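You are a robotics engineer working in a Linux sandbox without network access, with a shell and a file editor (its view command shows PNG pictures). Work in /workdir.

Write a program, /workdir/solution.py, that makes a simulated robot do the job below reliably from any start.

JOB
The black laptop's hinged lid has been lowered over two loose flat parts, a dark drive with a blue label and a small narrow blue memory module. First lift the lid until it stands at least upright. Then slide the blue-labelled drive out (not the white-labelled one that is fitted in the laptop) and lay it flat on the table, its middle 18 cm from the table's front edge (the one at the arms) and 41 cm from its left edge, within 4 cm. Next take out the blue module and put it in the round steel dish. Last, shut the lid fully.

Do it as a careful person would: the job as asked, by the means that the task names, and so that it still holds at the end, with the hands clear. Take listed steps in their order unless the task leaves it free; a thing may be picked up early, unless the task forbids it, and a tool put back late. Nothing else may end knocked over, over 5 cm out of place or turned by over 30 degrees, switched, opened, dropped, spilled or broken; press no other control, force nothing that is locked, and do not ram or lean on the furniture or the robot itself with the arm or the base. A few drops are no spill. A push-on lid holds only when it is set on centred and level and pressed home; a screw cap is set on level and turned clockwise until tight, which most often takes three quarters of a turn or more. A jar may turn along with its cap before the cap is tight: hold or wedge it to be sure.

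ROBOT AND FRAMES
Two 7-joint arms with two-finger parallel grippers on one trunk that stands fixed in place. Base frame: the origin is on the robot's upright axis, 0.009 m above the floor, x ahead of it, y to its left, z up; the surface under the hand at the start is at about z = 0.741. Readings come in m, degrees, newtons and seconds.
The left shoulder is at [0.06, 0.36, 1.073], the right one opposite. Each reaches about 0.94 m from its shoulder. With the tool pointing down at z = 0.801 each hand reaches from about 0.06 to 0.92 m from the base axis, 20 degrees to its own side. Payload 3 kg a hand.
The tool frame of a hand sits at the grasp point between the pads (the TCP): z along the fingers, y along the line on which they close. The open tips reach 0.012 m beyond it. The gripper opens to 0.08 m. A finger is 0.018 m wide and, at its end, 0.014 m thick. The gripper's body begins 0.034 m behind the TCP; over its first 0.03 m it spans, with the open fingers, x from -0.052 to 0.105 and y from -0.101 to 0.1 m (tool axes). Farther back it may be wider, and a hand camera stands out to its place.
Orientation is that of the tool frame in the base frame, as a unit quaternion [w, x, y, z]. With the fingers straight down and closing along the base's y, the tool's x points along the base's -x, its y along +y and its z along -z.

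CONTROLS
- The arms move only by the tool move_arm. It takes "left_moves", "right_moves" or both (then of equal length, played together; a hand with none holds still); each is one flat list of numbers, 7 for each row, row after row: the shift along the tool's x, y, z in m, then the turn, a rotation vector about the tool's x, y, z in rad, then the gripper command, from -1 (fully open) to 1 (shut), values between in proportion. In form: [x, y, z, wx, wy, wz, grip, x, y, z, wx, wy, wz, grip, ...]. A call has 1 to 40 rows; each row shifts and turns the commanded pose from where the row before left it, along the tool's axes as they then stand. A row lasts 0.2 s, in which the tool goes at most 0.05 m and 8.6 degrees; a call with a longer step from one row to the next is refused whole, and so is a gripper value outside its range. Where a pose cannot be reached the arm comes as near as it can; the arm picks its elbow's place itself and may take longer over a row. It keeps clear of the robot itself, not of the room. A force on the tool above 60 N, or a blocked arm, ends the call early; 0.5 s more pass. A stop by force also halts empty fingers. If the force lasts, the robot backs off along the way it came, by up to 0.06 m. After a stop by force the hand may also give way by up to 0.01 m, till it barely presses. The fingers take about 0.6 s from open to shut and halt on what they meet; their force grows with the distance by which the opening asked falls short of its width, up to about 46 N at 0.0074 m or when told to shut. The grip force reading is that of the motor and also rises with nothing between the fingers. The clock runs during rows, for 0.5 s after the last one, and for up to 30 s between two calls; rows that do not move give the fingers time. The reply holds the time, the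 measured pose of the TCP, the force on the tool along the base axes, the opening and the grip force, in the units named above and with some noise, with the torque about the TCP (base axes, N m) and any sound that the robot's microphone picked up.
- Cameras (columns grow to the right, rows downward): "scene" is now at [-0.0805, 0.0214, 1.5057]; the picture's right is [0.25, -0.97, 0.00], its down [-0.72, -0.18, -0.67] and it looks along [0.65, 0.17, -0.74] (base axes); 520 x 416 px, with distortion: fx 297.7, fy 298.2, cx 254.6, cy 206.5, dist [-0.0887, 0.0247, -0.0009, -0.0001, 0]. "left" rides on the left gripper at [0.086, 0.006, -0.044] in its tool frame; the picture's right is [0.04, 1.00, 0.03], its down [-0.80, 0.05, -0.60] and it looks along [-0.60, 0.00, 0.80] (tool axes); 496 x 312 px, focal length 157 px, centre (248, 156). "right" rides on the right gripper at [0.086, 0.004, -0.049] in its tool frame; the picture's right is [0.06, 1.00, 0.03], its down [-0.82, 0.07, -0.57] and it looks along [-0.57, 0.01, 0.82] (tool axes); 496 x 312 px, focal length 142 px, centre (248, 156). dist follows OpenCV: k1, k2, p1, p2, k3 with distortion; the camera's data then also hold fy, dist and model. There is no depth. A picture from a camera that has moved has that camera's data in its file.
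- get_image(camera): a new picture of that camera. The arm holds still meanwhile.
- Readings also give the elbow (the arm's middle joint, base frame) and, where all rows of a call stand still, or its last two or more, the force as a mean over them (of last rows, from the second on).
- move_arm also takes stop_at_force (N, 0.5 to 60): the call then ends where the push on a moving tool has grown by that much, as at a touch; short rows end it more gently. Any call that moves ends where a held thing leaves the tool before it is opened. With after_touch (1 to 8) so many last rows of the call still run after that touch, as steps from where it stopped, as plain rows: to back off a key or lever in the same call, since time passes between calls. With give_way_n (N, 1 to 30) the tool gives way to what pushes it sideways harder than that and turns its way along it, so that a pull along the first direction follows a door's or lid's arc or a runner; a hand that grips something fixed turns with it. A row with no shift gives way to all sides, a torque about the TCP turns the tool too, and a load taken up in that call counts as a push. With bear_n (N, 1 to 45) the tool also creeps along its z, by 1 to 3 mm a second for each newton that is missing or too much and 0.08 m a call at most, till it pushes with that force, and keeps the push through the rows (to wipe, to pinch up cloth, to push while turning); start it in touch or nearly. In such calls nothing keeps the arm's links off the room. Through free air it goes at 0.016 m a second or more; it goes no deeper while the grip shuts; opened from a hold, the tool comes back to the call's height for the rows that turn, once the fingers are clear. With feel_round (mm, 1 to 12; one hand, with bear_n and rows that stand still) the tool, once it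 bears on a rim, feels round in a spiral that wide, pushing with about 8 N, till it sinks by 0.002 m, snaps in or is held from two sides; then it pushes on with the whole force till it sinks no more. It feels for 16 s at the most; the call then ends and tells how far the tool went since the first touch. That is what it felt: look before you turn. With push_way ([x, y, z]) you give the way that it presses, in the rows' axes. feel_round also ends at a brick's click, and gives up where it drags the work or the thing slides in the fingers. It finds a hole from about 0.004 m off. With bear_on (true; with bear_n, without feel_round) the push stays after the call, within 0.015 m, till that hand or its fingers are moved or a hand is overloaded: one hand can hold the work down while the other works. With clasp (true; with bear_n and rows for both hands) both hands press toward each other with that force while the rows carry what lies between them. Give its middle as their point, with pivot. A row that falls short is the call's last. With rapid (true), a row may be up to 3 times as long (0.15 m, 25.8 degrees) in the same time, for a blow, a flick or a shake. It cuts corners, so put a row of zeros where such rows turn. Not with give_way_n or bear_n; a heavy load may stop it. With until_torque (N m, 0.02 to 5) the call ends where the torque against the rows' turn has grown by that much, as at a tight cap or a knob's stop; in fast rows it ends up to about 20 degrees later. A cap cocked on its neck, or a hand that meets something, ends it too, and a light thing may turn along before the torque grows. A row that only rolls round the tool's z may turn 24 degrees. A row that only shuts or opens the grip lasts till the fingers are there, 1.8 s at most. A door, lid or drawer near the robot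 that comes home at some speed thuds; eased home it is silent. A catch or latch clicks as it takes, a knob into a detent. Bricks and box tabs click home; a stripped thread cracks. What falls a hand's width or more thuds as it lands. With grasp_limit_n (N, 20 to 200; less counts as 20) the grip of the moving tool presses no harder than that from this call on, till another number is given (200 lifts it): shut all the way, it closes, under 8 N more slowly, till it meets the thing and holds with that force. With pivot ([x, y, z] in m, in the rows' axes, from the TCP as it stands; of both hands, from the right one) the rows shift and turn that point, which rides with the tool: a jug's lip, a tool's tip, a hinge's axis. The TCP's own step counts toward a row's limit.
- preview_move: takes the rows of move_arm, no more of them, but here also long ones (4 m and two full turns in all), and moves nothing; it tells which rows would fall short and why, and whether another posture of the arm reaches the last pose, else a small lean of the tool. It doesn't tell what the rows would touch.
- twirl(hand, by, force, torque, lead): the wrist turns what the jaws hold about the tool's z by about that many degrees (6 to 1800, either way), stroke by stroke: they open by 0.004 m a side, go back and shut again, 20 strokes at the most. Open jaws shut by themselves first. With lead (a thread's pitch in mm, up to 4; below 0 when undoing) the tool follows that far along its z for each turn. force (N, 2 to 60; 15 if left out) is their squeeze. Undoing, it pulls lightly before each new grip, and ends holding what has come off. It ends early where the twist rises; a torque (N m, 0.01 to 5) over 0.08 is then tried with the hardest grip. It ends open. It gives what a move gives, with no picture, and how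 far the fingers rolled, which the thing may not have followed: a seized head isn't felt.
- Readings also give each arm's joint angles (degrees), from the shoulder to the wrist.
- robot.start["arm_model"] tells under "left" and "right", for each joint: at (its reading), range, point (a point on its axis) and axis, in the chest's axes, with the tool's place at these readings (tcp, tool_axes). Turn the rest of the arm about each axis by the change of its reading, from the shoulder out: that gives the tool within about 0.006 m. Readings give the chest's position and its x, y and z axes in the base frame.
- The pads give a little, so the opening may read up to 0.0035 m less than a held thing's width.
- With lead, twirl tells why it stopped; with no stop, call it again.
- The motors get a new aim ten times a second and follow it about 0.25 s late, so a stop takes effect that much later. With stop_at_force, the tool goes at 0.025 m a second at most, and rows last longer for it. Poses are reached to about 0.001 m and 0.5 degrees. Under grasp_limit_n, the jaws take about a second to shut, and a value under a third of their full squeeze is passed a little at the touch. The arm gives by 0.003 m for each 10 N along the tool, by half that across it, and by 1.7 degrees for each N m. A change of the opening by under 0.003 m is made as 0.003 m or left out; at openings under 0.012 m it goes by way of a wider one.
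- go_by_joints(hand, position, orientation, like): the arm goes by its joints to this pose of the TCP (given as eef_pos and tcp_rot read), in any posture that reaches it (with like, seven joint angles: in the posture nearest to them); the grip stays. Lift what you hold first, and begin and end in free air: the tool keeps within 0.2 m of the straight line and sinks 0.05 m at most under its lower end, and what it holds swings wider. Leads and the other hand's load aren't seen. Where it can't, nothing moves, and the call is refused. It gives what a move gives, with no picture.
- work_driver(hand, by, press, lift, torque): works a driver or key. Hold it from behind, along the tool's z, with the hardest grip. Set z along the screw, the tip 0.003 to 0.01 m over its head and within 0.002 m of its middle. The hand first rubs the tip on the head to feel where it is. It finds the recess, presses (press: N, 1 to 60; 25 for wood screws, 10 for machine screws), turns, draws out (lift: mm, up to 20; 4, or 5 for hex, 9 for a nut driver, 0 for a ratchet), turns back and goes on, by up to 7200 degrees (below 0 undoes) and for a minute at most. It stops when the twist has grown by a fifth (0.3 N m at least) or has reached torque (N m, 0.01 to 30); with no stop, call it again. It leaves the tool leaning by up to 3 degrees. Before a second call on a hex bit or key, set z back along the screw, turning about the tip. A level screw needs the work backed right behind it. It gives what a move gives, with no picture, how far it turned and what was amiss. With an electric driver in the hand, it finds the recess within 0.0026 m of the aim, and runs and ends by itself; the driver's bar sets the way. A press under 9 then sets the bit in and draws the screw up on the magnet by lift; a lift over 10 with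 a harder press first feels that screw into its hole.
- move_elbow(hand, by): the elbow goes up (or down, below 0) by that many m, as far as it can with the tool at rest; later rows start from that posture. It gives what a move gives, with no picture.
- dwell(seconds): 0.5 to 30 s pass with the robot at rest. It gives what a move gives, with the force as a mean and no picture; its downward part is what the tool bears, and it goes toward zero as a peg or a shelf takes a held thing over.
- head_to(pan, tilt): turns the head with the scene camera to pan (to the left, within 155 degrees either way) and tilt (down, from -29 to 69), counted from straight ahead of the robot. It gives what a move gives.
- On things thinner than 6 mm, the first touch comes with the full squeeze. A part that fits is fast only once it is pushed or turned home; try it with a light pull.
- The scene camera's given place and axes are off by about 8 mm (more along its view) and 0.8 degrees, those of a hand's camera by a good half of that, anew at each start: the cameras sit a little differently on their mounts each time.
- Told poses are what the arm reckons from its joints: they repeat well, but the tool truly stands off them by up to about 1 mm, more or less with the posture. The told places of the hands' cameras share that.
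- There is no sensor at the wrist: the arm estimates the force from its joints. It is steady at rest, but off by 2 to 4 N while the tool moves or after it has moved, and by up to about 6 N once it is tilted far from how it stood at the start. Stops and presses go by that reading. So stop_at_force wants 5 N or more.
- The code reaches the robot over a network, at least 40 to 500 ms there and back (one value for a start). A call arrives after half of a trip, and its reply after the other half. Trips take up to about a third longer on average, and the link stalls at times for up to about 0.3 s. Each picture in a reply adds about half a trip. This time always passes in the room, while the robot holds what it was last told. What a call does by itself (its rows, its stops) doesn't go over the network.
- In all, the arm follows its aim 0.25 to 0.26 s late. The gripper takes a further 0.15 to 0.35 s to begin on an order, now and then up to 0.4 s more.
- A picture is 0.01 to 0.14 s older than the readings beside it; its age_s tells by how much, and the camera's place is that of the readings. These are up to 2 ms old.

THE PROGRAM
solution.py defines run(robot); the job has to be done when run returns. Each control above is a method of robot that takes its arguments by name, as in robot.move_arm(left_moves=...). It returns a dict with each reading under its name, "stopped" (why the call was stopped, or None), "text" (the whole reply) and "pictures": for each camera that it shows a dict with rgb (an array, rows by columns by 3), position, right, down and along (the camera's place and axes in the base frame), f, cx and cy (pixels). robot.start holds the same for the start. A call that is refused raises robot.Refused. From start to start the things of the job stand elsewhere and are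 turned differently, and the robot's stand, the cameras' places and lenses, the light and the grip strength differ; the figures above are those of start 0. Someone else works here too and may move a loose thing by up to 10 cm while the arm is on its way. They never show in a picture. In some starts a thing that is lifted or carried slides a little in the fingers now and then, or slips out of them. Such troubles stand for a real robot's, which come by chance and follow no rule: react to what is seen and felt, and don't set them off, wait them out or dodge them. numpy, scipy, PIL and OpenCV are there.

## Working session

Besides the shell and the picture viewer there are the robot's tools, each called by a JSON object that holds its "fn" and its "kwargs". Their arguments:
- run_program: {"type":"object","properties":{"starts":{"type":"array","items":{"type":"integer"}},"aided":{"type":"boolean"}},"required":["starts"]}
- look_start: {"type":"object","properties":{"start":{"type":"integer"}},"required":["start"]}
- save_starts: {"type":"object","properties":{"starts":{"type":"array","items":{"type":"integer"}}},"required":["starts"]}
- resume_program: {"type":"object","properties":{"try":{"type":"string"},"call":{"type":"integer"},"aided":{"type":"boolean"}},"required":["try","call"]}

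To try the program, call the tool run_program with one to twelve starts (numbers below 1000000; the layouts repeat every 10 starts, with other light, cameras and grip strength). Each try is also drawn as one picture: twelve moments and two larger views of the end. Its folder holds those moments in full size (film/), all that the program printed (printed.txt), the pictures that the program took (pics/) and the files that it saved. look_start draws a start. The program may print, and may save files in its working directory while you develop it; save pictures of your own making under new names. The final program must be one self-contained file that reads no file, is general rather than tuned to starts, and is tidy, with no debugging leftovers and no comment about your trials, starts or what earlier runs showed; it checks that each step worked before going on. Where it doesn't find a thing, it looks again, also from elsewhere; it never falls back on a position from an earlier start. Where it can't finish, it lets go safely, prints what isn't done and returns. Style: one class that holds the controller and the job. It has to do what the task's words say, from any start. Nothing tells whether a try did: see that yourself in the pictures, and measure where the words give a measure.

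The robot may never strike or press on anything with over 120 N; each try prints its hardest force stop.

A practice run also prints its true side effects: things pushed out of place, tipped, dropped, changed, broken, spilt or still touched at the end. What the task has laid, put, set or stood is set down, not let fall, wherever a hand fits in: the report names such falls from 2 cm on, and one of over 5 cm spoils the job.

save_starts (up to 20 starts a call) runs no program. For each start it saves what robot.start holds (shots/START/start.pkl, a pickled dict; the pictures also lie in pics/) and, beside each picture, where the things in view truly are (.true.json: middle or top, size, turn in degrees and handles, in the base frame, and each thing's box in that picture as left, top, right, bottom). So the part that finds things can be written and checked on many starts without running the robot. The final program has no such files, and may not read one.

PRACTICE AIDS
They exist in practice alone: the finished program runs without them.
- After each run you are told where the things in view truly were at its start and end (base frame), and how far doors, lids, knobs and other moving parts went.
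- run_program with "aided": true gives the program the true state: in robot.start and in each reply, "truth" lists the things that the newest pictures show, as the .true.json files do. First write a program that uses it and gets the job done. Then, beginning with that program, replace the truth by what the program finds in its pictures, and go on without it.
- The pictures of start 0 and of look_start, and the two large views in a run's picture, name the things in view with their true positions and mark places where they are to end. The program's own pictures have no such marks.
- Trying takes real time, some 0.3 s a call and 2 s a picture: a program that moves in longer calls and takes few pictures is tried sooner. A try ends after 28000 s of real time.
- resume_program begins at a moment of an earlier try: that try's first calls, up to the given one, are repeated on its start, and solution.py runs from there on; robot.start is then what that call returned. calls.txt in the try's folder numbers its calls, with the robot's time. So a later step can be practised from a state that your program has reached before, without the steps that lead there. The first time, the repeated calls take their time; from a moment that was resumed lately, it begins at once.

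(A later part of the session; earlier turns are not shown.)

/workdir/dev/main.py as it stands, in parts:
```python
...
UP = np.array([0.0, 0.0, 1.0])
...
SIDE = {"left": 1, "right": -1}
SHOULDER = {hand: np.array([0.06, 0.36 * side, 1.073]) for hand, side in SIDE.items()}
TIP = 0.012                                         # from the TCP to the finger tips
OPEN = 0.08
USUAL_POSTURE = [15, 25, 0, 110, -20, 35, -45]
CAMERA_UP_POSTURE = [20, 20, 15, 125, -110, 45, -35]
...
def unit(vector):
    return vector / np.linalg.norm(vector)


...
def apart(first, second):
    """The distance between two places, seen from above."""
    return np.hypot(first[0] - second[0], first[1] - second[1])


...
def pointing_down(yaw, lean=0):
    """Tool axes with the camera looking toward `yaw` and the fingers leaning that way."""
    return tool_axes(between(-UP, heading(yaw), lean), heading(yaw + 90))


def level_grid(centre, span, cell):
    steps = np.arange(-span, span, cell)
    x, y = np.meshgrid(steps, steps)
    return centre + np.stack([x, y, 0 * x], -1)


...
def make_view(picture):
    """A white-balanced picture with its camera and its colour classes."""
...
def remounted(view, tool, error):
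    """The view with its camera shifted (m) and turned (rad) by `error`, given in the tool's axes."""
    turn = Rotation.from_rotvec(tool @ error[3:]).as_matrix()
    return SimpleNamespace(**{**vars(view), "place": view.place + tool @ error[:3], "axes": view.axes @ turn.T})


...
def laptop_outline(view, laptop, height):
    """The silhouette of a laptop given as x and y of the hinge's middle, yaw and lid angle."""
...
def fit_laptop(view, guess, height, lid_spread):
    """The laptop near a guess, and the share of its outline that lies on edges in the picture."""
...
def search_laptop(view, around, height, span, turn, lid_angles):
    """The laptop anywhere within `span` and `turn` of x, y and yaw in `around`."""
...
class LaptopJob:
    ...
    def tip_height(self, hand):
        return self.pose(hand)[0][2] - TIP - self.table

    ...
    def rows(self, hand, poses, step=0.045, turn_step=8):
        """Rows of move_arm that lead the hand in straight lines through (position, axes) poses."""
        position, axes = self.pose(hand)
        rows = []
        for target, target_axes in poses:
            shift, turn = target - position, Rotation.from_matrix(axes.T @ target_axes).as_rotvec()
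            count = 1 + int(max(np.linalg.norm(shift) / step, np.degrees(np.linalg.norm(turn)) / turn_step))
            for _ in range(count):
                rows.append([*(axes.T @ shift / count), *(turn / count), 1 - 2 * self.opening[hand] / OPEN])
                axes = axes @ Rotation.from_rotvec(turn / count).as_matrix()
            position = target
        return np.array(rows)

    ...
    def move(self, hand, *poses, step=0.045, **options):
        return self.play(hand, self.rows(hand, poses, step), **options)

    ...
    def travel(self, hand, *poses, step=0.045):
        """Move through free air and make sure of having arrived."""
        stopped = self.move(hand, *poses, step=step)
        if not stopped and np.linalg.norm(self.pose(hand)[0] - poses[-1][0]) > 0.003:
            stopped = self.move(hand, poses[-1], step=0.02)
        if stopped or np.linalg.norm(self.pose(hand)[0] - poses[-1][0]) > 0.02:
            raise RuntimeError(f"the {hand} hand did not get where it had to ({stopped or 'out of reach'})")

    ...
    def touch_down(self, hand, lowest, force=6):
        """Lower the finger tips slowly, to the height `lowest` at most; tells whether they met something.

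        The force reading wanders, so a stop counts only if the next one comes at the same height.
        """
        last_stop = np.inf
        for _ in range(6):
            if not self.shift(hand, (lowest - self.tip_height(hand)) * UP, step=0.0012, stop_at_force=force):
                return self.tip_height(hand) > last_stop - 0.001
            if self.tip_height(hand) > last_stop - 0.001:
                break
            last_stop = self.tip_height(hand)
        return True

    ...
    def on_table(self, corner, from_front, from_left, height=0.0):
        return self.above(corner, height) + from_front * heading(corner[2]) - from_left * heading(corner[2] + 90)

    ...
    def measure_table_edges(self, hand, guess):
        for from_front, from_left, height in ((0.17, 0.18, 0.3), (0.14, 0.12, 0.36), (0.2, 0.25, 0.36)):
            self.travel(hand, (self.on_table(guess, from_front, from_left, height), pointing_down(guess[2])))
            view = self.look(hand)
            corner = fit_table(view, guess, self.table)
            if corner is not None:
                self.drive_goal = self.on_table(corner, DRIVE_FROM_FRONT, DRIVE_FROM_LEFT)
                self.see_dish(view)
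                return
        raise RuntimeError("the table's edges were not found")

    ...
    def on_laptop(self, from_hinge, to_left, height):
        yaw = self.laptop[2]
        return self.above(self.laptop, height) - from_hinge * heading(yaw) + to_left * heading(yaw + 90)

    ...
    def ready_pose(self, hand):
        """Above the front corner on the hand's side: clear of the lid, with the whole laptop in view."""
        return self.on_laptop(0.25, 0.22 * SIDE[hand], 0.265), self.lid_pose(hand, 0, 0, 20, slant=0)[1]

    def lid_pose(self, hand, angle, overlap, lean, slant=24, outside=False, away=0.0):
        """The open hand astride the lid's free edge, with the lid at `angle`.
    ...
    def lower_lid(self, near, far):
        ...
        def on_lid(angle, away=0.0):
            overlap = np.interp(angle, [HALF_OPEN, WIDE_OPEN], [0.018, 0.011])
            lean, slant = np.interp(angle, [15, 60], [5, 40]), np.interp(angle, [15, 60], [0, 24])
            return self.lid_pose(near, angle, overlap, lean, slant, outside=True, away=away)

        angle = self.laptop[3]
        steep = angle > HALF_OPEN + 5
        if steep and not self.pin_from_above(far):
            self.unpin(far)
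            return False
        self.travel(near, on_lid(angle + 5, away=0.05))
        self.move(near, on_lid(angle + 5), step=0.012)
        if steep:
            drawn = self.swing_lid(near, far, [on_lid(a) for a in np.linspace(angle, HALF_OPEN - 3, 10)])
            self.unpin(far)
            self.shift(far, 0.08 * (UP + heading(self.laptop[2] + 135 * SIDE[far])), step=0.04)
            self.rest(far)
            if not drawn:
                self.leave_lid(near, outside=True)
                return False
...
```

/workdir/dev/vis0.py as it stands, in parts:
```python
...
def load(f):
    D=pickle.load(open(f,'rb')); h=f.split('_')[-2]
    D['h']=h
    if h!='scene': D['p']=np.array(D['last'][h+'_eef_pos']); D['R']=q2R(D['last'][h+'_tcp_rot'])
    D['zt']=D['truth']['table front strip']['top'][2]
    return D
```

View /workdir/dev/m.png

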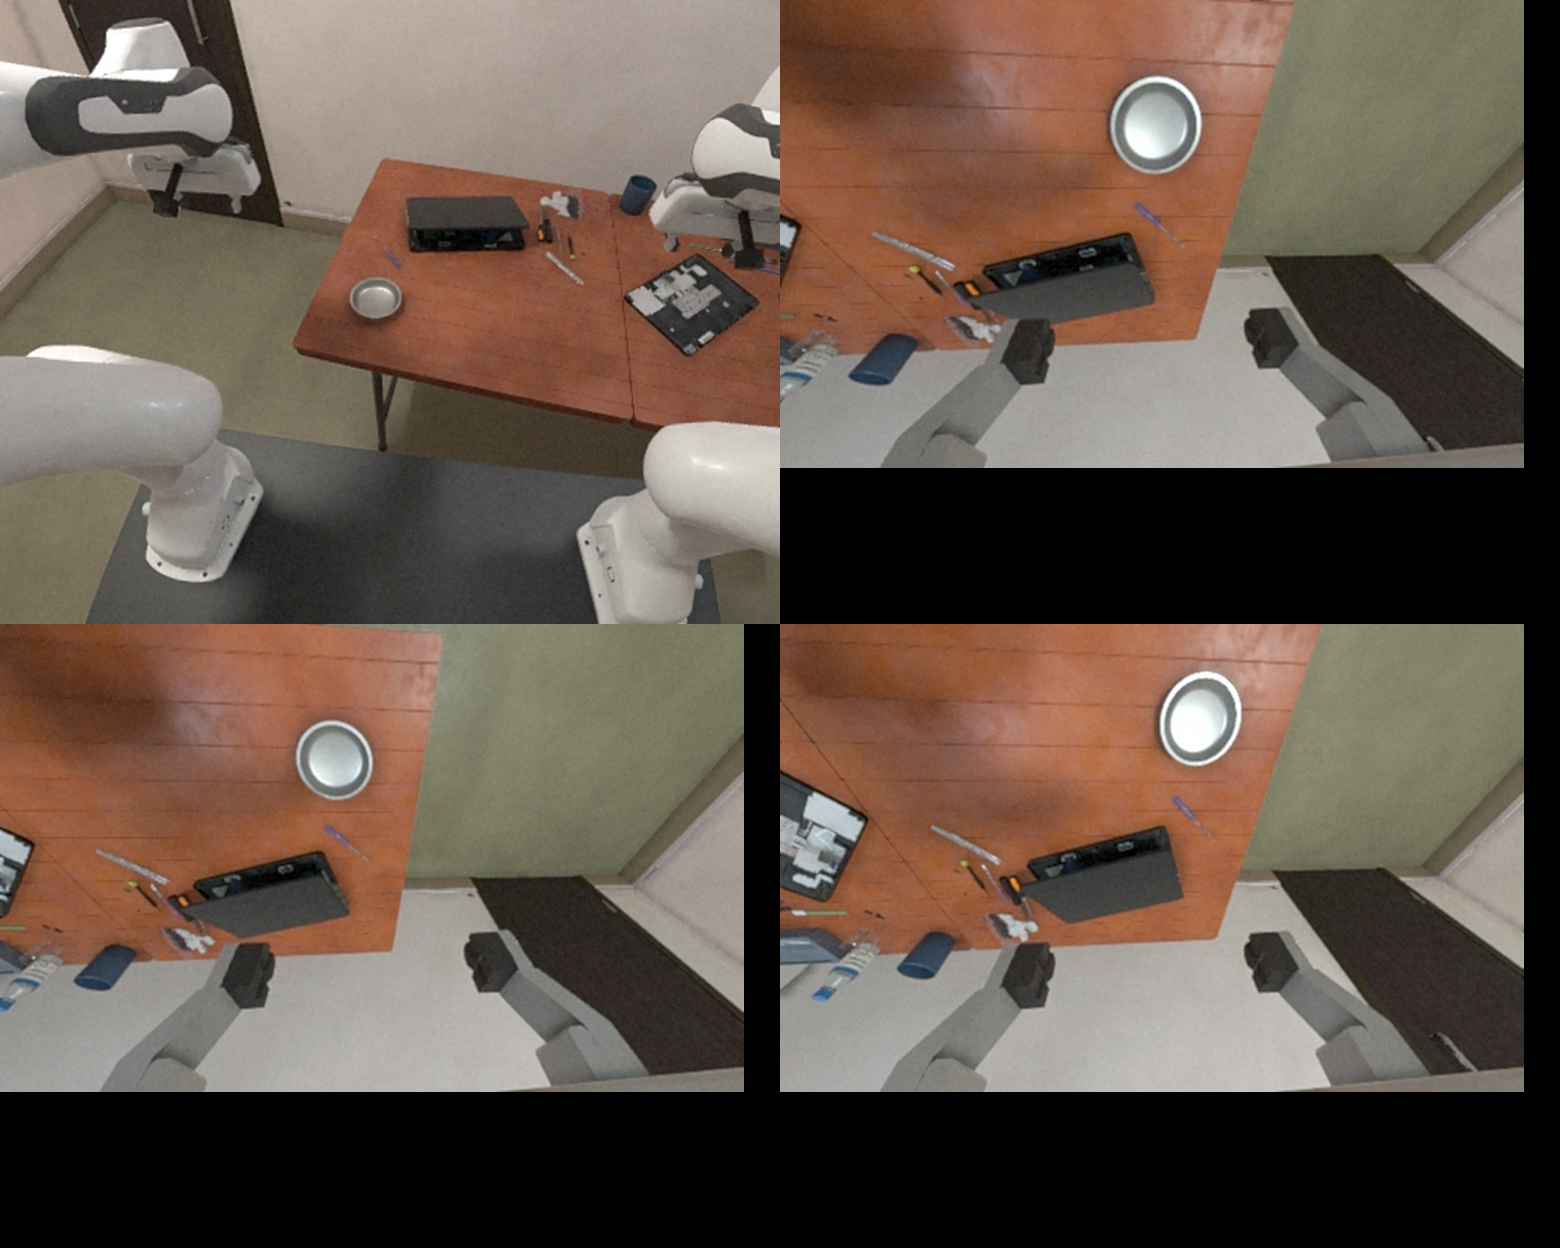

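```bash
cd /workdir && tail -12 runs/011_start10/calls.txt | cut -c1-300; cat dev/lib.py | sed -n 1,200p | grep -n "class Arm" -A48; python - <<'E'
import pickle
d=pickle.load(open('runs/011_start10/p18_left_x.pkl','rb'))
print(d['last']['text'][:900])
s=pickle.load(open('shots/0/start.pkl','rb'))
for j in s['arm_model']['left']['joints']: print(j)
E
```

```text
104 212.4 s get_image
105 213.5 s move_arm
106 216.7 s move_arm
107 219.7 s move_arm
108 221.0 s move_arm
109 223.1 s move_arm
110 224.6 s move_arm
111 226.3 s move_arm
112 227.2 s move_arm
113 228.2 s move_arm
114 229.1 s move_arm
115 231.8 s go_by_joints
14:class Arm:
15-    def __init__(s,m,chest):
16-        s.at=np.radians(m['at']); s.lo,s.hi=np.radians(m['range']).T
17-        s.pt=np.array(m['point'])+chest; s.ax=np.array([unit(a) for a in m['axis']])
18-        s.tcp=np.array(m['tcp'])+chest; s.R=np.array(m['tool_axes']).T
19-    def fk(s,q):
20-        R=np.eye(3); t=np.zeros(3); P=[];A=[]
21-        Rs=Rot.from_rotvec(s.ax*(q-s.at)[:,None]).as_matrix()
22-        for i in range(7):
23-            P.append(R@s.pt[i]+t); A.append(R@s.ax[i])
24-            t=t+R@(s.pt[i]-Rs[i]@s.pt[i]); R=R@Rs[i]
25-        return R@s.tcp+t,R@s.R,np.array(P),np.array(A)
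26-    def ik(s,p,R,q,n=150):
27-        q=np.array(q,float)
28-        for k in range(n):
29-            a,B,P,A=s.fk(q)
30-            e=np.r_[p-a,0.3*Rot.from_matrix(R@B.T).as_rotvec()]
31-            if np.linalg.norm(e)<1e-4: break
32-            J=np.r_[np.cross(A,a-P).T,0.3*A.T]
33-            dq=J.T@np.linalg.solve(J@J.T+1e-4*np.eye(6),e)
34-            dq*=min(1,0.2/np.abs(dq).max())
35-            q=np.clip(q+dq,s.lo,s.hi)
36-        return q,np.linalg.norm(e)
37-class Ctl:
38-    def __init__(s,robot):
39-        s.r=robot; s.last=robot.start; s.grip={'left':-1.,'right':-1.}; s.th={}; s.note(robot.start); s.n=0
40-    def note(s,rep):
41-        t=rep.get('truth')
42-        if t:
43-            if isinstance(t,dict): t=t.get('things',t)
44-            for x in t: s.th[x['name']]=x
45-        if 'left_eef_pos' in rep: s.last=rep
46-        return rep
47-    def pose(s,h): return np.array(s.last[h+'_eef_pos']),q2R(s.last[h+'_tcp_rot'])
48-    def rows(s,h,way,grip=None,step=0.045,ang=8.0):
49-        if grip is not None: s.grip[h]=grip
50-        p,R=s.pose(h); out=[]
51-        for p1,R1 in way:
52-            p1=np.array(p1,float); R1=R if R1 is None else R1
53-            w=Rot.from_matrix(R.T@R1).as_rotvec()
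54-            n=int(max(1,np.ceil(np.linalg.norm(p1-p)/step),np.ceil(np.degrees(np.linalg.norm(w))/ang)))
55-            d=(p1-p)/n; dR=Rot.from_rotvec(w/n).as_matrix()
56-            for i in range(n):
57-                out.append([*(R.T@d),*(w/n),s.grip[h]]); R=R@dR
58-            p=p1
59-        return out
60-    def go(s,h,way,grip=None,step=0.045,ang=8.0,wait=0,**kw):
61-        rows=s.rows(h,way,grip,step,ang)+[[0,0,0,0,0,0,s.grip[h]]]*wait
62-        for i in range(0,len(rows),40):
time: 212.2
left_eef_pos: [0.3113, 0.2316, 0.7865]
left_tcp_rot: [0.001, -0.166, 0.986, 0.001]
left_ft_force: [1.1, 1.8, 1.1]
left_wrist_torque: [-0.16, 0.09, 0.05]
left_grip_width: 0.0211
left_finger_force: 22.6
left_joint angles: [23.1, 6.4, -2.0, 173.8, -20.2, -0.3, 60.3]
left_elbow: [0.1689, 0.3169, 1.3779]
right_eef_pos: [0.4181, -0.399, 1.0706]
right_tcp_rot: [0.001, 0.0, 1.0, -0.001]
right_ft_force: [0.2, 0.6, -1.5]
right_wrist_torque: [-0.19, -0.06, -0.01]
right_grip_width: 0.08
right_finger_force: 0.0
right_joint angles: [8.1, -34.6, -13.2, 151.1, -8.5, 63.0, 1.0]
right_elbow: [-0.0501, -0.395, 1.3793]
left joints allow a turn about the tool's z of: [300.0, -60.0]
chest position: [0.0002, 0.0001, 1.0727]
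chest axes: [[1.0, 0.0, -0.0001], [0.0, 1.0, 0.0], [0.0001, 0.0, 1.0]]
head pan, tilt: [8.0, 50.1]Traceback (most recent call last):
  File "<stdin>", line 5, in <module>
KeyError: 'joints'
```

View /workdir/runs/011_start10/film.png

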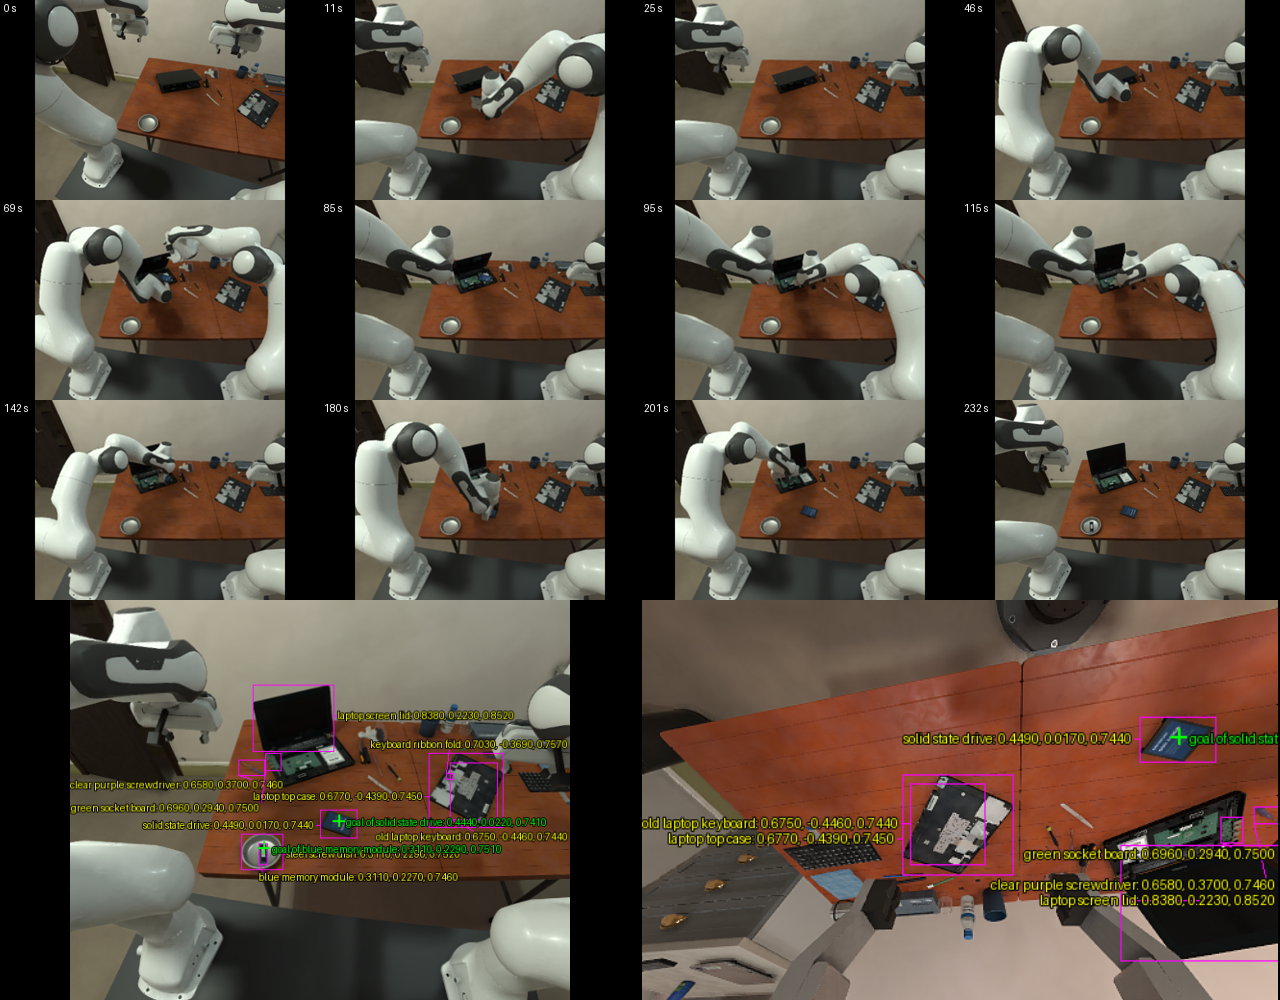

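```bash
cd /workdir && python - <<'E'
import pickle,json,glob,numpy as np
np.set_printoptions(precision=3,suppress=True)
s=pickle.load(open('shots/0/start.pkl','rb'))
print(s['arm_model']['left']['range'])
L=np.array([.06,.36]);R=np.array([.06,-.36])
for k in range(20):
    th={}
    for f in glob.glob(f'shots/{k}/**/*.true.json',recursive=True):
        t=json.load(open(f)); t=t.get('things',t) if isinstance(t,dict) else t
        for x in t: th[x['name']]=x
    st=pickle.load(open(f'shots/{k}/start.pkl','rb'))
    o=[k,'f',[round(st['pictures'][c]['f']) for c in ('left','right')]]
    for n in ('steel screw dish','blue memory module','solid state drive'):
        if n in th:
            c=np.array(th[n].get('centre',th[n].get('middle'))[:2]); o+=[n[:5],c,'L%.2f R%.2f'%(np.linalg.norm(c-L),np.linalg.norm(c-R))]
    print(*o)
E
```

```text
[[-164.0, 164.0], [-99.0, 99.0], [-164.0, 164.0], [6.0, 174.0], [-164.0, 164.0], [-33.0, 179.0], [-209.0, 119.0]]
0 f [157, 142] steel [0.31  0.231] L0.28 R0.64 solid [0.745 0.078] L0.74 R0.81
1 f [148, 166] steel [0.326 0.219] L0.30 R0.64 solid [ 0.727 -0.006] L0.76 R0.76
2 f [144, 149] steel [0.501 0.231] L0.46 R0.74 solid [ 0.769 -0.082] L0.84 R0.76
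3 f [170, 154] steel [0.456 0.103] L0.47 R0.61 solid [ 0.714 -0.069] L0.78 R0.72
4 f [167, 175] steel [0.459 0.146] L0.45 R0.64 solid [ 0.715 -0.097] L0.80 R0.71
5 f [155, 163] steel [0.435 0.113] L0.45 R0.60 solid [ 0.746 -0.006] L0.78 R0.77
6 f [169, 151] steel [0.402 0.092] L0.43 R0.57 solid [ 0.773 -0.072] L0.83 R0.77
7 f [179, 173] steel [0.486 0.148] L0.48 R0.66 solid [ 0.761 -0.022] L0.80 R0.78
8 f [160, 163] steel [0.466 0.23 ] L0.43 R0.72 solid [ 0.728 -0.052] L0.78 R0.74
9 f [173, 158] steel [0.502 0.139] L0.49 R0.67 solid [ 0.774 -0.126] L0.86 R0.75
10 f [157, 144] steel [0.31  0.231] L0.28 R0.64 solid [0.745 0.078] L0.74 R0.81
11 f [145, 175] steel [0.326 0.219] L0.30 R0.64 solid [ 0.727 -0.006] L0.76 R0.76
12 f [166, 157] steel [0.501 0.231] L0.46 R0.74 solid [ 0.769 -0.082] L0.84 R0.76
13 f [158, 141] steel [0.456 0.103] L0.47 R0.61 solid [ 0.714 -0.069] L0.78 R0.72
14 f [162, 156] steel [0.459 0.146] L0.45 R0.64 solid [ 0.715 -0.096] L0.80 R0.71
15 f [177, 143] steel [0.435 0.113] L0.45 R0.60 solid [ 0.746 -0.006] L0.78 R0.77
16 f [179, 159] steel [0.402 0.092] L0.43 R0.57 solid [ 0.773 -0.072] L0.83 R0.77
17 f [163, 165] steel [0.486 0.148] L0.48 R0.66 solid [ 0.761 -0.022] L0.80 R0.78
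18 f [175, 147] steel [0.466 0.23 ] L0.43 R0.72 solid [ 0.728 -0.052] L0.78 R0.74
19 f [154, 175] steel [0.502 0.139] L0.49 R0.67 solid [ 0.774 -0.126] L0.86 R0.75
```

```bash
cd /workdir && cat > dev/u.py <<'E'
import sys,pickle,glob,numpy as np,cv2
sys.path.insert(0,'/workdir/dev')
from main import *
from PIL import Image
np.set_printoptions(precision=4,suppress=True,linewidth=200)
def load(f):
    d=pickle.load(open(f,'rb')); cam=f.split('_')[-2]; v=make_view(d['pic'])
    j=d['job']
    if cam in j['mount_error']:
        w,x,y,z=d['last'][cam+'_tcp_rot']; v=remounted(v,Rotation.from_quat([x,y,z,w]).as_matrix(),j['mount_error'][cam])
    return d,v,SimpleNamespace(**j)
def truelap(d):
    l=d['truth'].get('laptop screen lid')
    return np.array([*l['pivot'][:2], np.degrees(np.arctan2(-l['axis'][0], l['axis'][1])), l['now']])
def canvas(d,s=3,g=0.7):
    im=(255*(np.asarray(d['pic']['rgb'])/255.)**g).astype('uint8')
    return cv2.resize(im,None,fx=s,fy=s,interpolation=cv2.INTER_CUBIC)
def dots(im,px,c,s=3):
    for p in px: cv2.circle(im,(int((p[0]+.5)*s),int((p[1]+.5)*s)),2,c,-1)
E
cat > dev/ov.py <<'E'
from u import *
ims=[]
for f in sys.argv[1:]:
    d,v,j=load(f); im=canvas(d)
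    t=truelap(d) if d['truth'] else j.laptop
    px,n,vis=laptop_outline(v,t,j.table); dots(im,px[vis],(0,255,0))
    l,sh=fit_laptop(v,t,j.table,10); print(f,(l-t)*[1e3,1e3,1,1],sh)
    l=search_laptop(v,j.laptop,j.table,0.03,0,range(0,121,8))
    if l is not None:
        print((l-t)*[1e3,1e3,1,1]); px,n,vis=laptop_outline(v,l,j.table); dots(im,px[vis],(255,255,0))
    ims.append(im)
Image.fromarray(np.vstack(ims)).save('/workdir/dev/m.png')
E
python dev/ov.py runs/011_start10/p09_left_x.pkl
```

```text
runs/011_start10/p09_left_x.pkl [-1.9426  2.8717  0.3091 -4.4464] 0.875
[-1.8893  2.7802  0.3153 -4.4761]
```

View /workdir/dev/m.png

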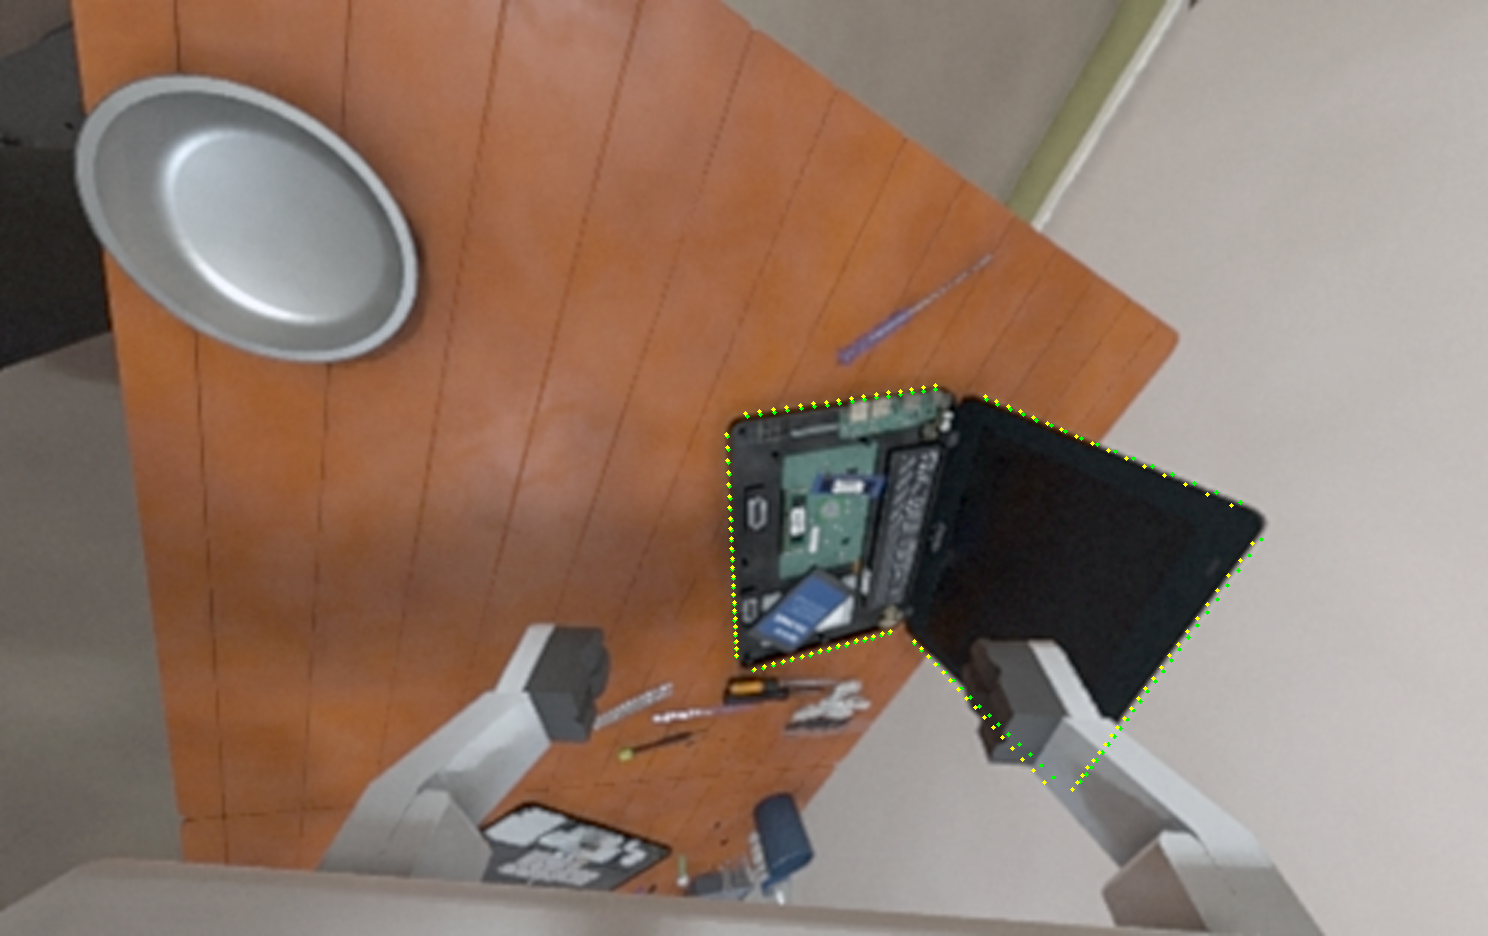

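```bash
cd /workdir && python - <<'E'
s=open('dev/main.py').read()
def rep(a,b):
    global s
    assert s.count(a)==1,(s.count(a),a)
    s=s.replace(a,b)
rep('''OPEN = 0.08
''','''WRIST = 0.21                                        # from the TCP back to the wrist
FOLDED = 0.31                                       # the arm cannot fold the wrist closer to the shoulder
OPEN = 0.08
''')
rep('''def level_grid(centre, span, cell):''','''def within_fold(hand, position, axes):
    """Tool axes for a place close to the shoulder: tipped just enough to keep the wrist farther out."""
    lacking = np.clip(FOLDED - apart(position - WRIST * axes[:, 2], SHOULDER[hand]), 0, WRIST / 2)
    tipping = np.arcsin(lacking / WRIST) * unit(np.cross(UP, position - SHOULDER[hand]))
    return Rotation.from_rotvec(tipping).as_matrix() @ axes


def level_grid(centre, span, cell):''')
rep('''        for target, target_axes in poses:
            shift, turn = target - position, Rotation.from_matrix(axes.T @ target_axes).as_rotvec()
''','''        for target, target_axes in poses:
            shift = target - position
            turn = Rotation.from_matrix(axes.T @ within_fold(hand, target, target_axes)).as_rotvec()
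''')
rep('''((0.17, 0.18, 0.3), (0.14, 0.12, 0.36), (0.2, 0.25, 0.36)):
            self.travel(hand, (self.on_table(guess, from_front, from_left, height), pointing_down(guess[2])))''','''((0.13, 0.2, 0.28), (0.08, 0.14, 0.34), (0.16, 0.25, 0.36)):
            self.travel(hand, (self.on_table(guess, from_front, from_left, height), pointing_down(guess[2], -25)))''')
rep('''        """Above the front corner on the hand's side: clear of the lid, with the whole laptop in view."""
        return self.on_laptop(0.25, 0.22 * SIDE[hand], 0.265), self.lid_pose(hand, 0, 0, 20, slant=0)[1]''','''        """Above and beside the laptop on the hand's side: clear of the lid, with the whole laptop in view."""
        return self.on_laptop(0.18, 0.27 * SIDE[hand], 0.27), self.lid_pose(hand, 0, 0, 15)[1]''')
rep('''            if not self.shift(hand, (lowest - self.tip_height(hand)) * UP, step=0.0012, stop_at_force=force):
                return self.tip_height(hand) > last_stop - 0.001
''','''            stopped = self.shift(hand, (lowest - self.tip_height(hand)) * UP, step=0.0012, stop_at_force=force)
            if not stopped or "left the tool" in stopped:
                return self.tip_height(hand) > last_stop - 0.001
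''')
rep('''        self.travel(near, on_lid(angle + 5, away=0.05))
        self.move(near, on_lid(angle + 5), step=0.012)''','''        self.travel(near, on_lid(angle + 8, away=0.05))
        self.move(near, on_lid(angle + 8), step=0.012)''')
open('dev/main.py','w').write(s)
E
cat > dev/ed.py <<'E'
class Ed:
    def __init__(s,f='/workdir/dev/main.py'): s.f=f; s.s=open(f).read()
    def __call__(s,a,b):
        assert s.s.count(a)==1,(s.s.count(a),a)
        s.s=s.s.replace(a,b); open(s.f,'w').write(s.s)
E
cat dev/main.py dev/hook.py > solution.py; python -c "import solution"
```

```text
(no output)
```

{"fn": "run_program", "kwargs": {"starts": [19,10,7,12], "aided": true}}

```text
start 19: the program ran to its end; ended at 292 s after 153 calls; force stops 0; side effects: none; picture: runs/012_start19/film.png
truly, at the start (base frame, m): laptop screen lid middle [0.799, -0.05, 0.788], turned to 15.0 degrees (shut 0.0, open 130.0); solid state drive middle [0.774, -0.126, 0.757], turned -129.0 degrees; table front strip top [0.403, -0.416, 0.743], turned -97.0 degrees; steel screw dish middle [0.502, 0.139, 0.754], turned 114.0 degrees; tweezer leaf middle [0.665, -0.311, 0.748], turned to -0.0 degrees (shut 0.0, open 3.0); steel tweezers middle [0.669, -0.308, 0.743], turned 40.0 degrees; yellow-capped precision screwdriver middle [0.751, -0.334, 0.748], turned -1.0 degrees; clear purple screwdriver middle [0.67, 0.14, 0.748], turned 37.0 degrees; right laptop speaker middle [0.719, -0.124, 0.749], turned -81.0 degrees; long black and orange screwdriver middle [0.826, -0.262, 0.751], turned -5.0 degrees; thick black screwdriver middle [0.82, -0.279, 0.752], turned -1.0 degrees
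truly, at the end (base frame, m): laptop screen lid middle [0.805, -0.046, 0.763], turned to -0.0 degrees (shut 0.0, open 130.0); solid state drive middle [0.494, -0.127, 0.746], turned -129.0 degrees; table front strip top [0.403, -0.416, 0.743], turned -97.0 degrees; blue memory module middle [0.502, 0.14, 0.748], turned -177.0 degrees; steel screw dish middle [0.502, 0.139, 0.754], turned 114.0 degrees; tweezer leaf middle [0.665, -0.311, 0.748], turned to -0.0 degrees (shut 0.0, open 3.0); keyboard ribbon end middle [0.666, -0.552, 0.764], turned to -0.0 degrees (shut 0.0, open 80.0); keyboard ribbon fold middle [0.656, -0.563, 0.759], turned to -1.6 degrees (shut 0.0, open 80.0); old laptop keyboard middle [0.598, -0.621, 0.746], turned -53.0 degrees; laptop top case middle [0.603, -0.616, 0.747], turned -53.0 degrees; silver foil tape middle [0.637, -0.619, 0.749], turned to -0.0 degrees (shut 0.0, open 150.0)
truly, parts that move: laptop screen lid turns from 0 (shut) to 130 (open) degrees: 15 at the start, -0 to 98 on the way, -0 at the end; tweezer leaf turns from 0 (shut) to 3 (open) degrees: -0 at the start, -0 to -0 on the way, -0 at the end; keyboard ribbon end turns from 0 (shut) to 80 (open) degrees: -0 at the start, -0 to -0 on the way, -0 at the end; keyboard ribbon fold turns from 0 (shut) to 80 (open) degrees: -1.6 at the start, -1.6 to -1.6 on the way, -1.6 at the end; silver foil tape turns from 0 (shut) to 150 (open) degrees: -0 at the start, -0 to -0 on the way, -0 at the end
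Stopped: the lid did not go home; it stands at 33 degrees. Not done: shut the lid; check that both parts still lie in their places; draw the hands back.

start 10: the program ran to its end; ended at 362 s after 184 calls; force stops 0; side effects: none; picture: runs/012_start10/film.png
truly, at the start (base frame, m): laptop screen lid middle [0.736, 0.161, 0.787], turned to 15.0 degrees (shut 0.0, open 130.0); solid state drive middle [0.745, 0.078, 0.755], turned 166.0 degrees; table front strip top [0.43, -0.286, 0.741], turned -83.0 degrees; steel screw dish middle [0.31, 0.231, 0.752], turned -64.0 degrees; clear purple screwdriver middle [0.658, 0.37, 0.746], turned 61.0 degrees; green socket board middle [0.694, 0.295, 0.75], turned -58.0 degrees; tweezer leaf middle [0.63, -0.122, 0.746], turned to -0.0 degrees (shut 0.0, open 3.0); steel tweezers middle [0.633, -0.118, 0.742], turned 52.0 degrees
truly, at the end (base frame, m): laptop screen lid middle [0.735, 0.158, 0.762], turned to -0.0 degrees (shut 0.0, open 130.0); solid state drive middle [0.449, 0.014, 0.744], turned 166.0 degrees; table front strip top [0.43, -0.286, 0.741], turned -83.0 degrees; blue memory module middle [0.304, 0.225, 0.746], turned -164.0 degrees; steel screw dish middle [0.312, 0.225, 0.752], turned -64.0 degrees; clear purple screwdriver middle [0.658, 0.37, 0.746], turned 61.0 degrees; old laptop keyboard middle [0.675, -0.446, 0.744], turned -29.0 degrees; laptop top case middle [0.677, -0.439, 0.745], turned -29.0 degrees; keyboard ribbon fold middle [0.703, -0.369, 0.757], turned to -1.6 degrees (shut 0.0, open 80.0); green socket board middle [0.696, 0.293, 0.75], turned -58.0 degrees
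truly, parts that move: laptop screen lid turns from 0 (shut) to 130 (open) degrees: 15 at the start, -0 to 103.8 on the way, -0 at the end; tweezer leaf turns from 0 (shut) to 3 (open) degrees: -0 at the start, -0 to -0 on the way, -0 at the end; keyboard ribbon fold turns from 0 (shut) to 80 (open) degrees: -1.6 at the start, -1.6 to -1.6 on the way, -1.6 at the end; silver foil tape turns from 0 (shut) to 150 (open) degrees: -0 at the start, -0 to -0 on the way, -0 at the end; keyboard ribbon root turns from 0 (shut) to 80 (open) degrees: -1.8 at the start, -1.8 to -1.8 on the way, -1.8 at the end
Stopped: the lid did not go home; it stands at 24 degrees. Not done: shut the lid; check that both parts still lie in their places; draw the hands back.

start 7: the program ran to its end; ended at 375 s after 166 calls; force stops 0; side effects: none; picture: runs/012_start7/film.png
truly, at the start (base frame, m): laptop screen lid middle [0.785, 0.051, 0.795], turned to 15.0 degrees (shut 0.0, open 130.0); solid state drive middle [0.761, -0.022, 0.762], turned -167.0 degrees; table front strip top [0.434, -0.339, 0.749], turned -90.0 degrees; steel screw dish middle [0.486, 0.148, 0.76], turned 171.0 degrees; clear purple screwdriver middle [0.675, 0.286, 0.754], turned 12.0 degrees; tweezer leaf middle [0.643, -0.182, 0.754], turned to -0.0 degrees (shut 0.0, open 3.0); steel tweezers middle [0.647, -0.178, 0.75], turned 44.0 degrees; right laptop speaker middle [0.693, -0.008, 0.756], turned -91.0 degrees
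truly, at the end (base frame, m): laptop screen lid middle [0.784, 0.057, 0.77], turned to -0.0 degrees (shut 0.0, open 130.0); solid state drive middle [0.492, -0.034, 0.752], turned -165.0 degrees; table front strip top [0.434, -0.339, 0.749], turned -90.0 degrees; blue memory module middle [0.487, 0.147, 0.754], turned -1.0 degrees; steel screw dish middle [0.487, 0.147, 0.76], turned 171.0 degrees; old laptop keyboard middle [0.647, -0.522, 0.752], turned -66.0 degrees; clear purple screwdriver middle [0.675, 0.286, 0.754], turned 12.0 degrees; laptop top case middle [0.653, -0.518, 0.753], turned -66.0 degrees; silver foil tape middle [0.685, -0.528, 0.755], turned to -0.0 degrees (shut 0.0, open 150.0); keyboard ribbon fold middle [0.716, -0.478, 0.765], turned to -1.6 degrees (shut 0.0, open 80.0); keyboard ribbon end middle [0.729, -0.47, 0.771], turned to -0.0 degrees (shut 0.0, open 80.0); tweezer leaf middle [0.643, -0.182, 0.754], turned to -0.0 degrees (shut 0.0, open 3.0)
truly, parts that move: laptop screen lid turns from 0 (shut) to 130 (open) degrees: 15 at the start, -0 to 102.8 on the way, -0 at the end; tweezer leaf turns from 0 (shut) to 3 (open) degrees: -0 at the start, -0 to -0 on the way, -0 at the end; silver foil tape turns from 0 (shut) to 150 (open) degrees: -0 at the start, -0 to -0 on the way, -0 at the end; keyboard ribbon fold turns from 0 (shut) to 80 (open) degrees: -1.6 at the start, -1.6 to -1.6 on the way, -1.6 at the end; keyboard ribbon end turns from 0 (shut) to 80 (open) degrees: -0 at the start, -0 to -0 on the way, -0 at the end
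Stopped: the lid did not go home; it stands at 18 degrees. Not done: shut the lid; check that both parts still lie in their places; draw the hands back.

start 12: the program ran to its end; ended at 312 s after 152 calls; force stops 0; side effects: none; picture: runs/012_start12/film.png
truly, at the start (base frame, m): laptop screen lid middle [0.789, -0.01, 0.795], turned to 15.0 degrees (shut 0.0, open 130.0); solid state drive middle [0.769, -0.082, 0.762], turned 87.0 degrees; table front strip top [0.388, -0.373, 0.749], turned -97.0 degrees; steel screw dish middle [0.501, 0.231, 0.76], turned -104.0 degrees; tweezer leaf middle [0.622, -0.33, 0.754], turned to -0.0 degrees (shut 0.0, open 3.0); steel tweezers middle [0.623, -0.325, 0.75], turned 81.0 degrees; yellow-capped precision screwdriver middle [0.746, -0.301, 0.754], turned 4.0 degrees; long black and orange screwdriver middle [0.812, -0.22, 0.757], turned -5.0 degrees
truly, at the end (base frame, m): laptop screen lid middle [0.785, -0.011, 0.77], turned to -0.0 degrees (shut 0.0, open 130.0); solid state drive middle [0.479, -0.082, 0.753], turned 87.0 degrees; table front strip top [0.388, -0.373, 0.749], turned -97.0 degrees; blue memory module middle [0.501, 0.232, 0.754], turned -178.0 degrees; steel screw dish middle [0.501, 0.231, 0.76], turned -104.0 degrees; tweezer leaf middle [0.622, -0.33, 0.754], turned to -0.0 degrees (shut 0.0, open 3.0); steel tweezers middle [0.623, -0.325, 0.75], turned 81.0 degrees; old laptop keyboard middle [0.573, -0.588, 0.752], turned -94.0 degrees; laptop top case middle [0.58, -0.588, 0.753], turned -94.0 degrees; silver foil tape middle [0.604, -0.612, 0.755], turned to -0.0 degrees (shut 0.0, open 150.0); keyboard ribbon fold middle [0.655, -0.582,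 0.765], turned to -1.6 degrees (shut 0.0, open 80.0); keyboard ribbon end middle [0.67, -0.581, 0.771], turned to -0.0 degrees (shut 0.0, open 80.0)
truly, parts that move: laptop screen lid turns from 0 (shut) to 130 (open) degrees: 15 at the start, -0 to 104.1 on the way, -0 at the end; tweezer leaf turns from 0 (shut) to 3 (open) degrees: -0 at the start, -0 to -0 on the way, -0 at the end; silver foil tape turns from 0 (shut) to 150 (open) degrees: -0 at the start, -0 to -0 on the way, -0 at the end; keyboard ribbon fold turns from 0 (shut) to 80 (open) degrees: -1.6 at the start, -1.6 to -1.6 on the way, -1.6 at the end; keyboard ribbon end turns from 0 (shut) to 80 (open) degrees: -0 at the start, -0 to -0 on the way, -0 at the end
Stopped: the lid did not go home; it stands at 15 degrees. Not done: shut the lid; check that both parts still lie in their places; draw the hands back.
```

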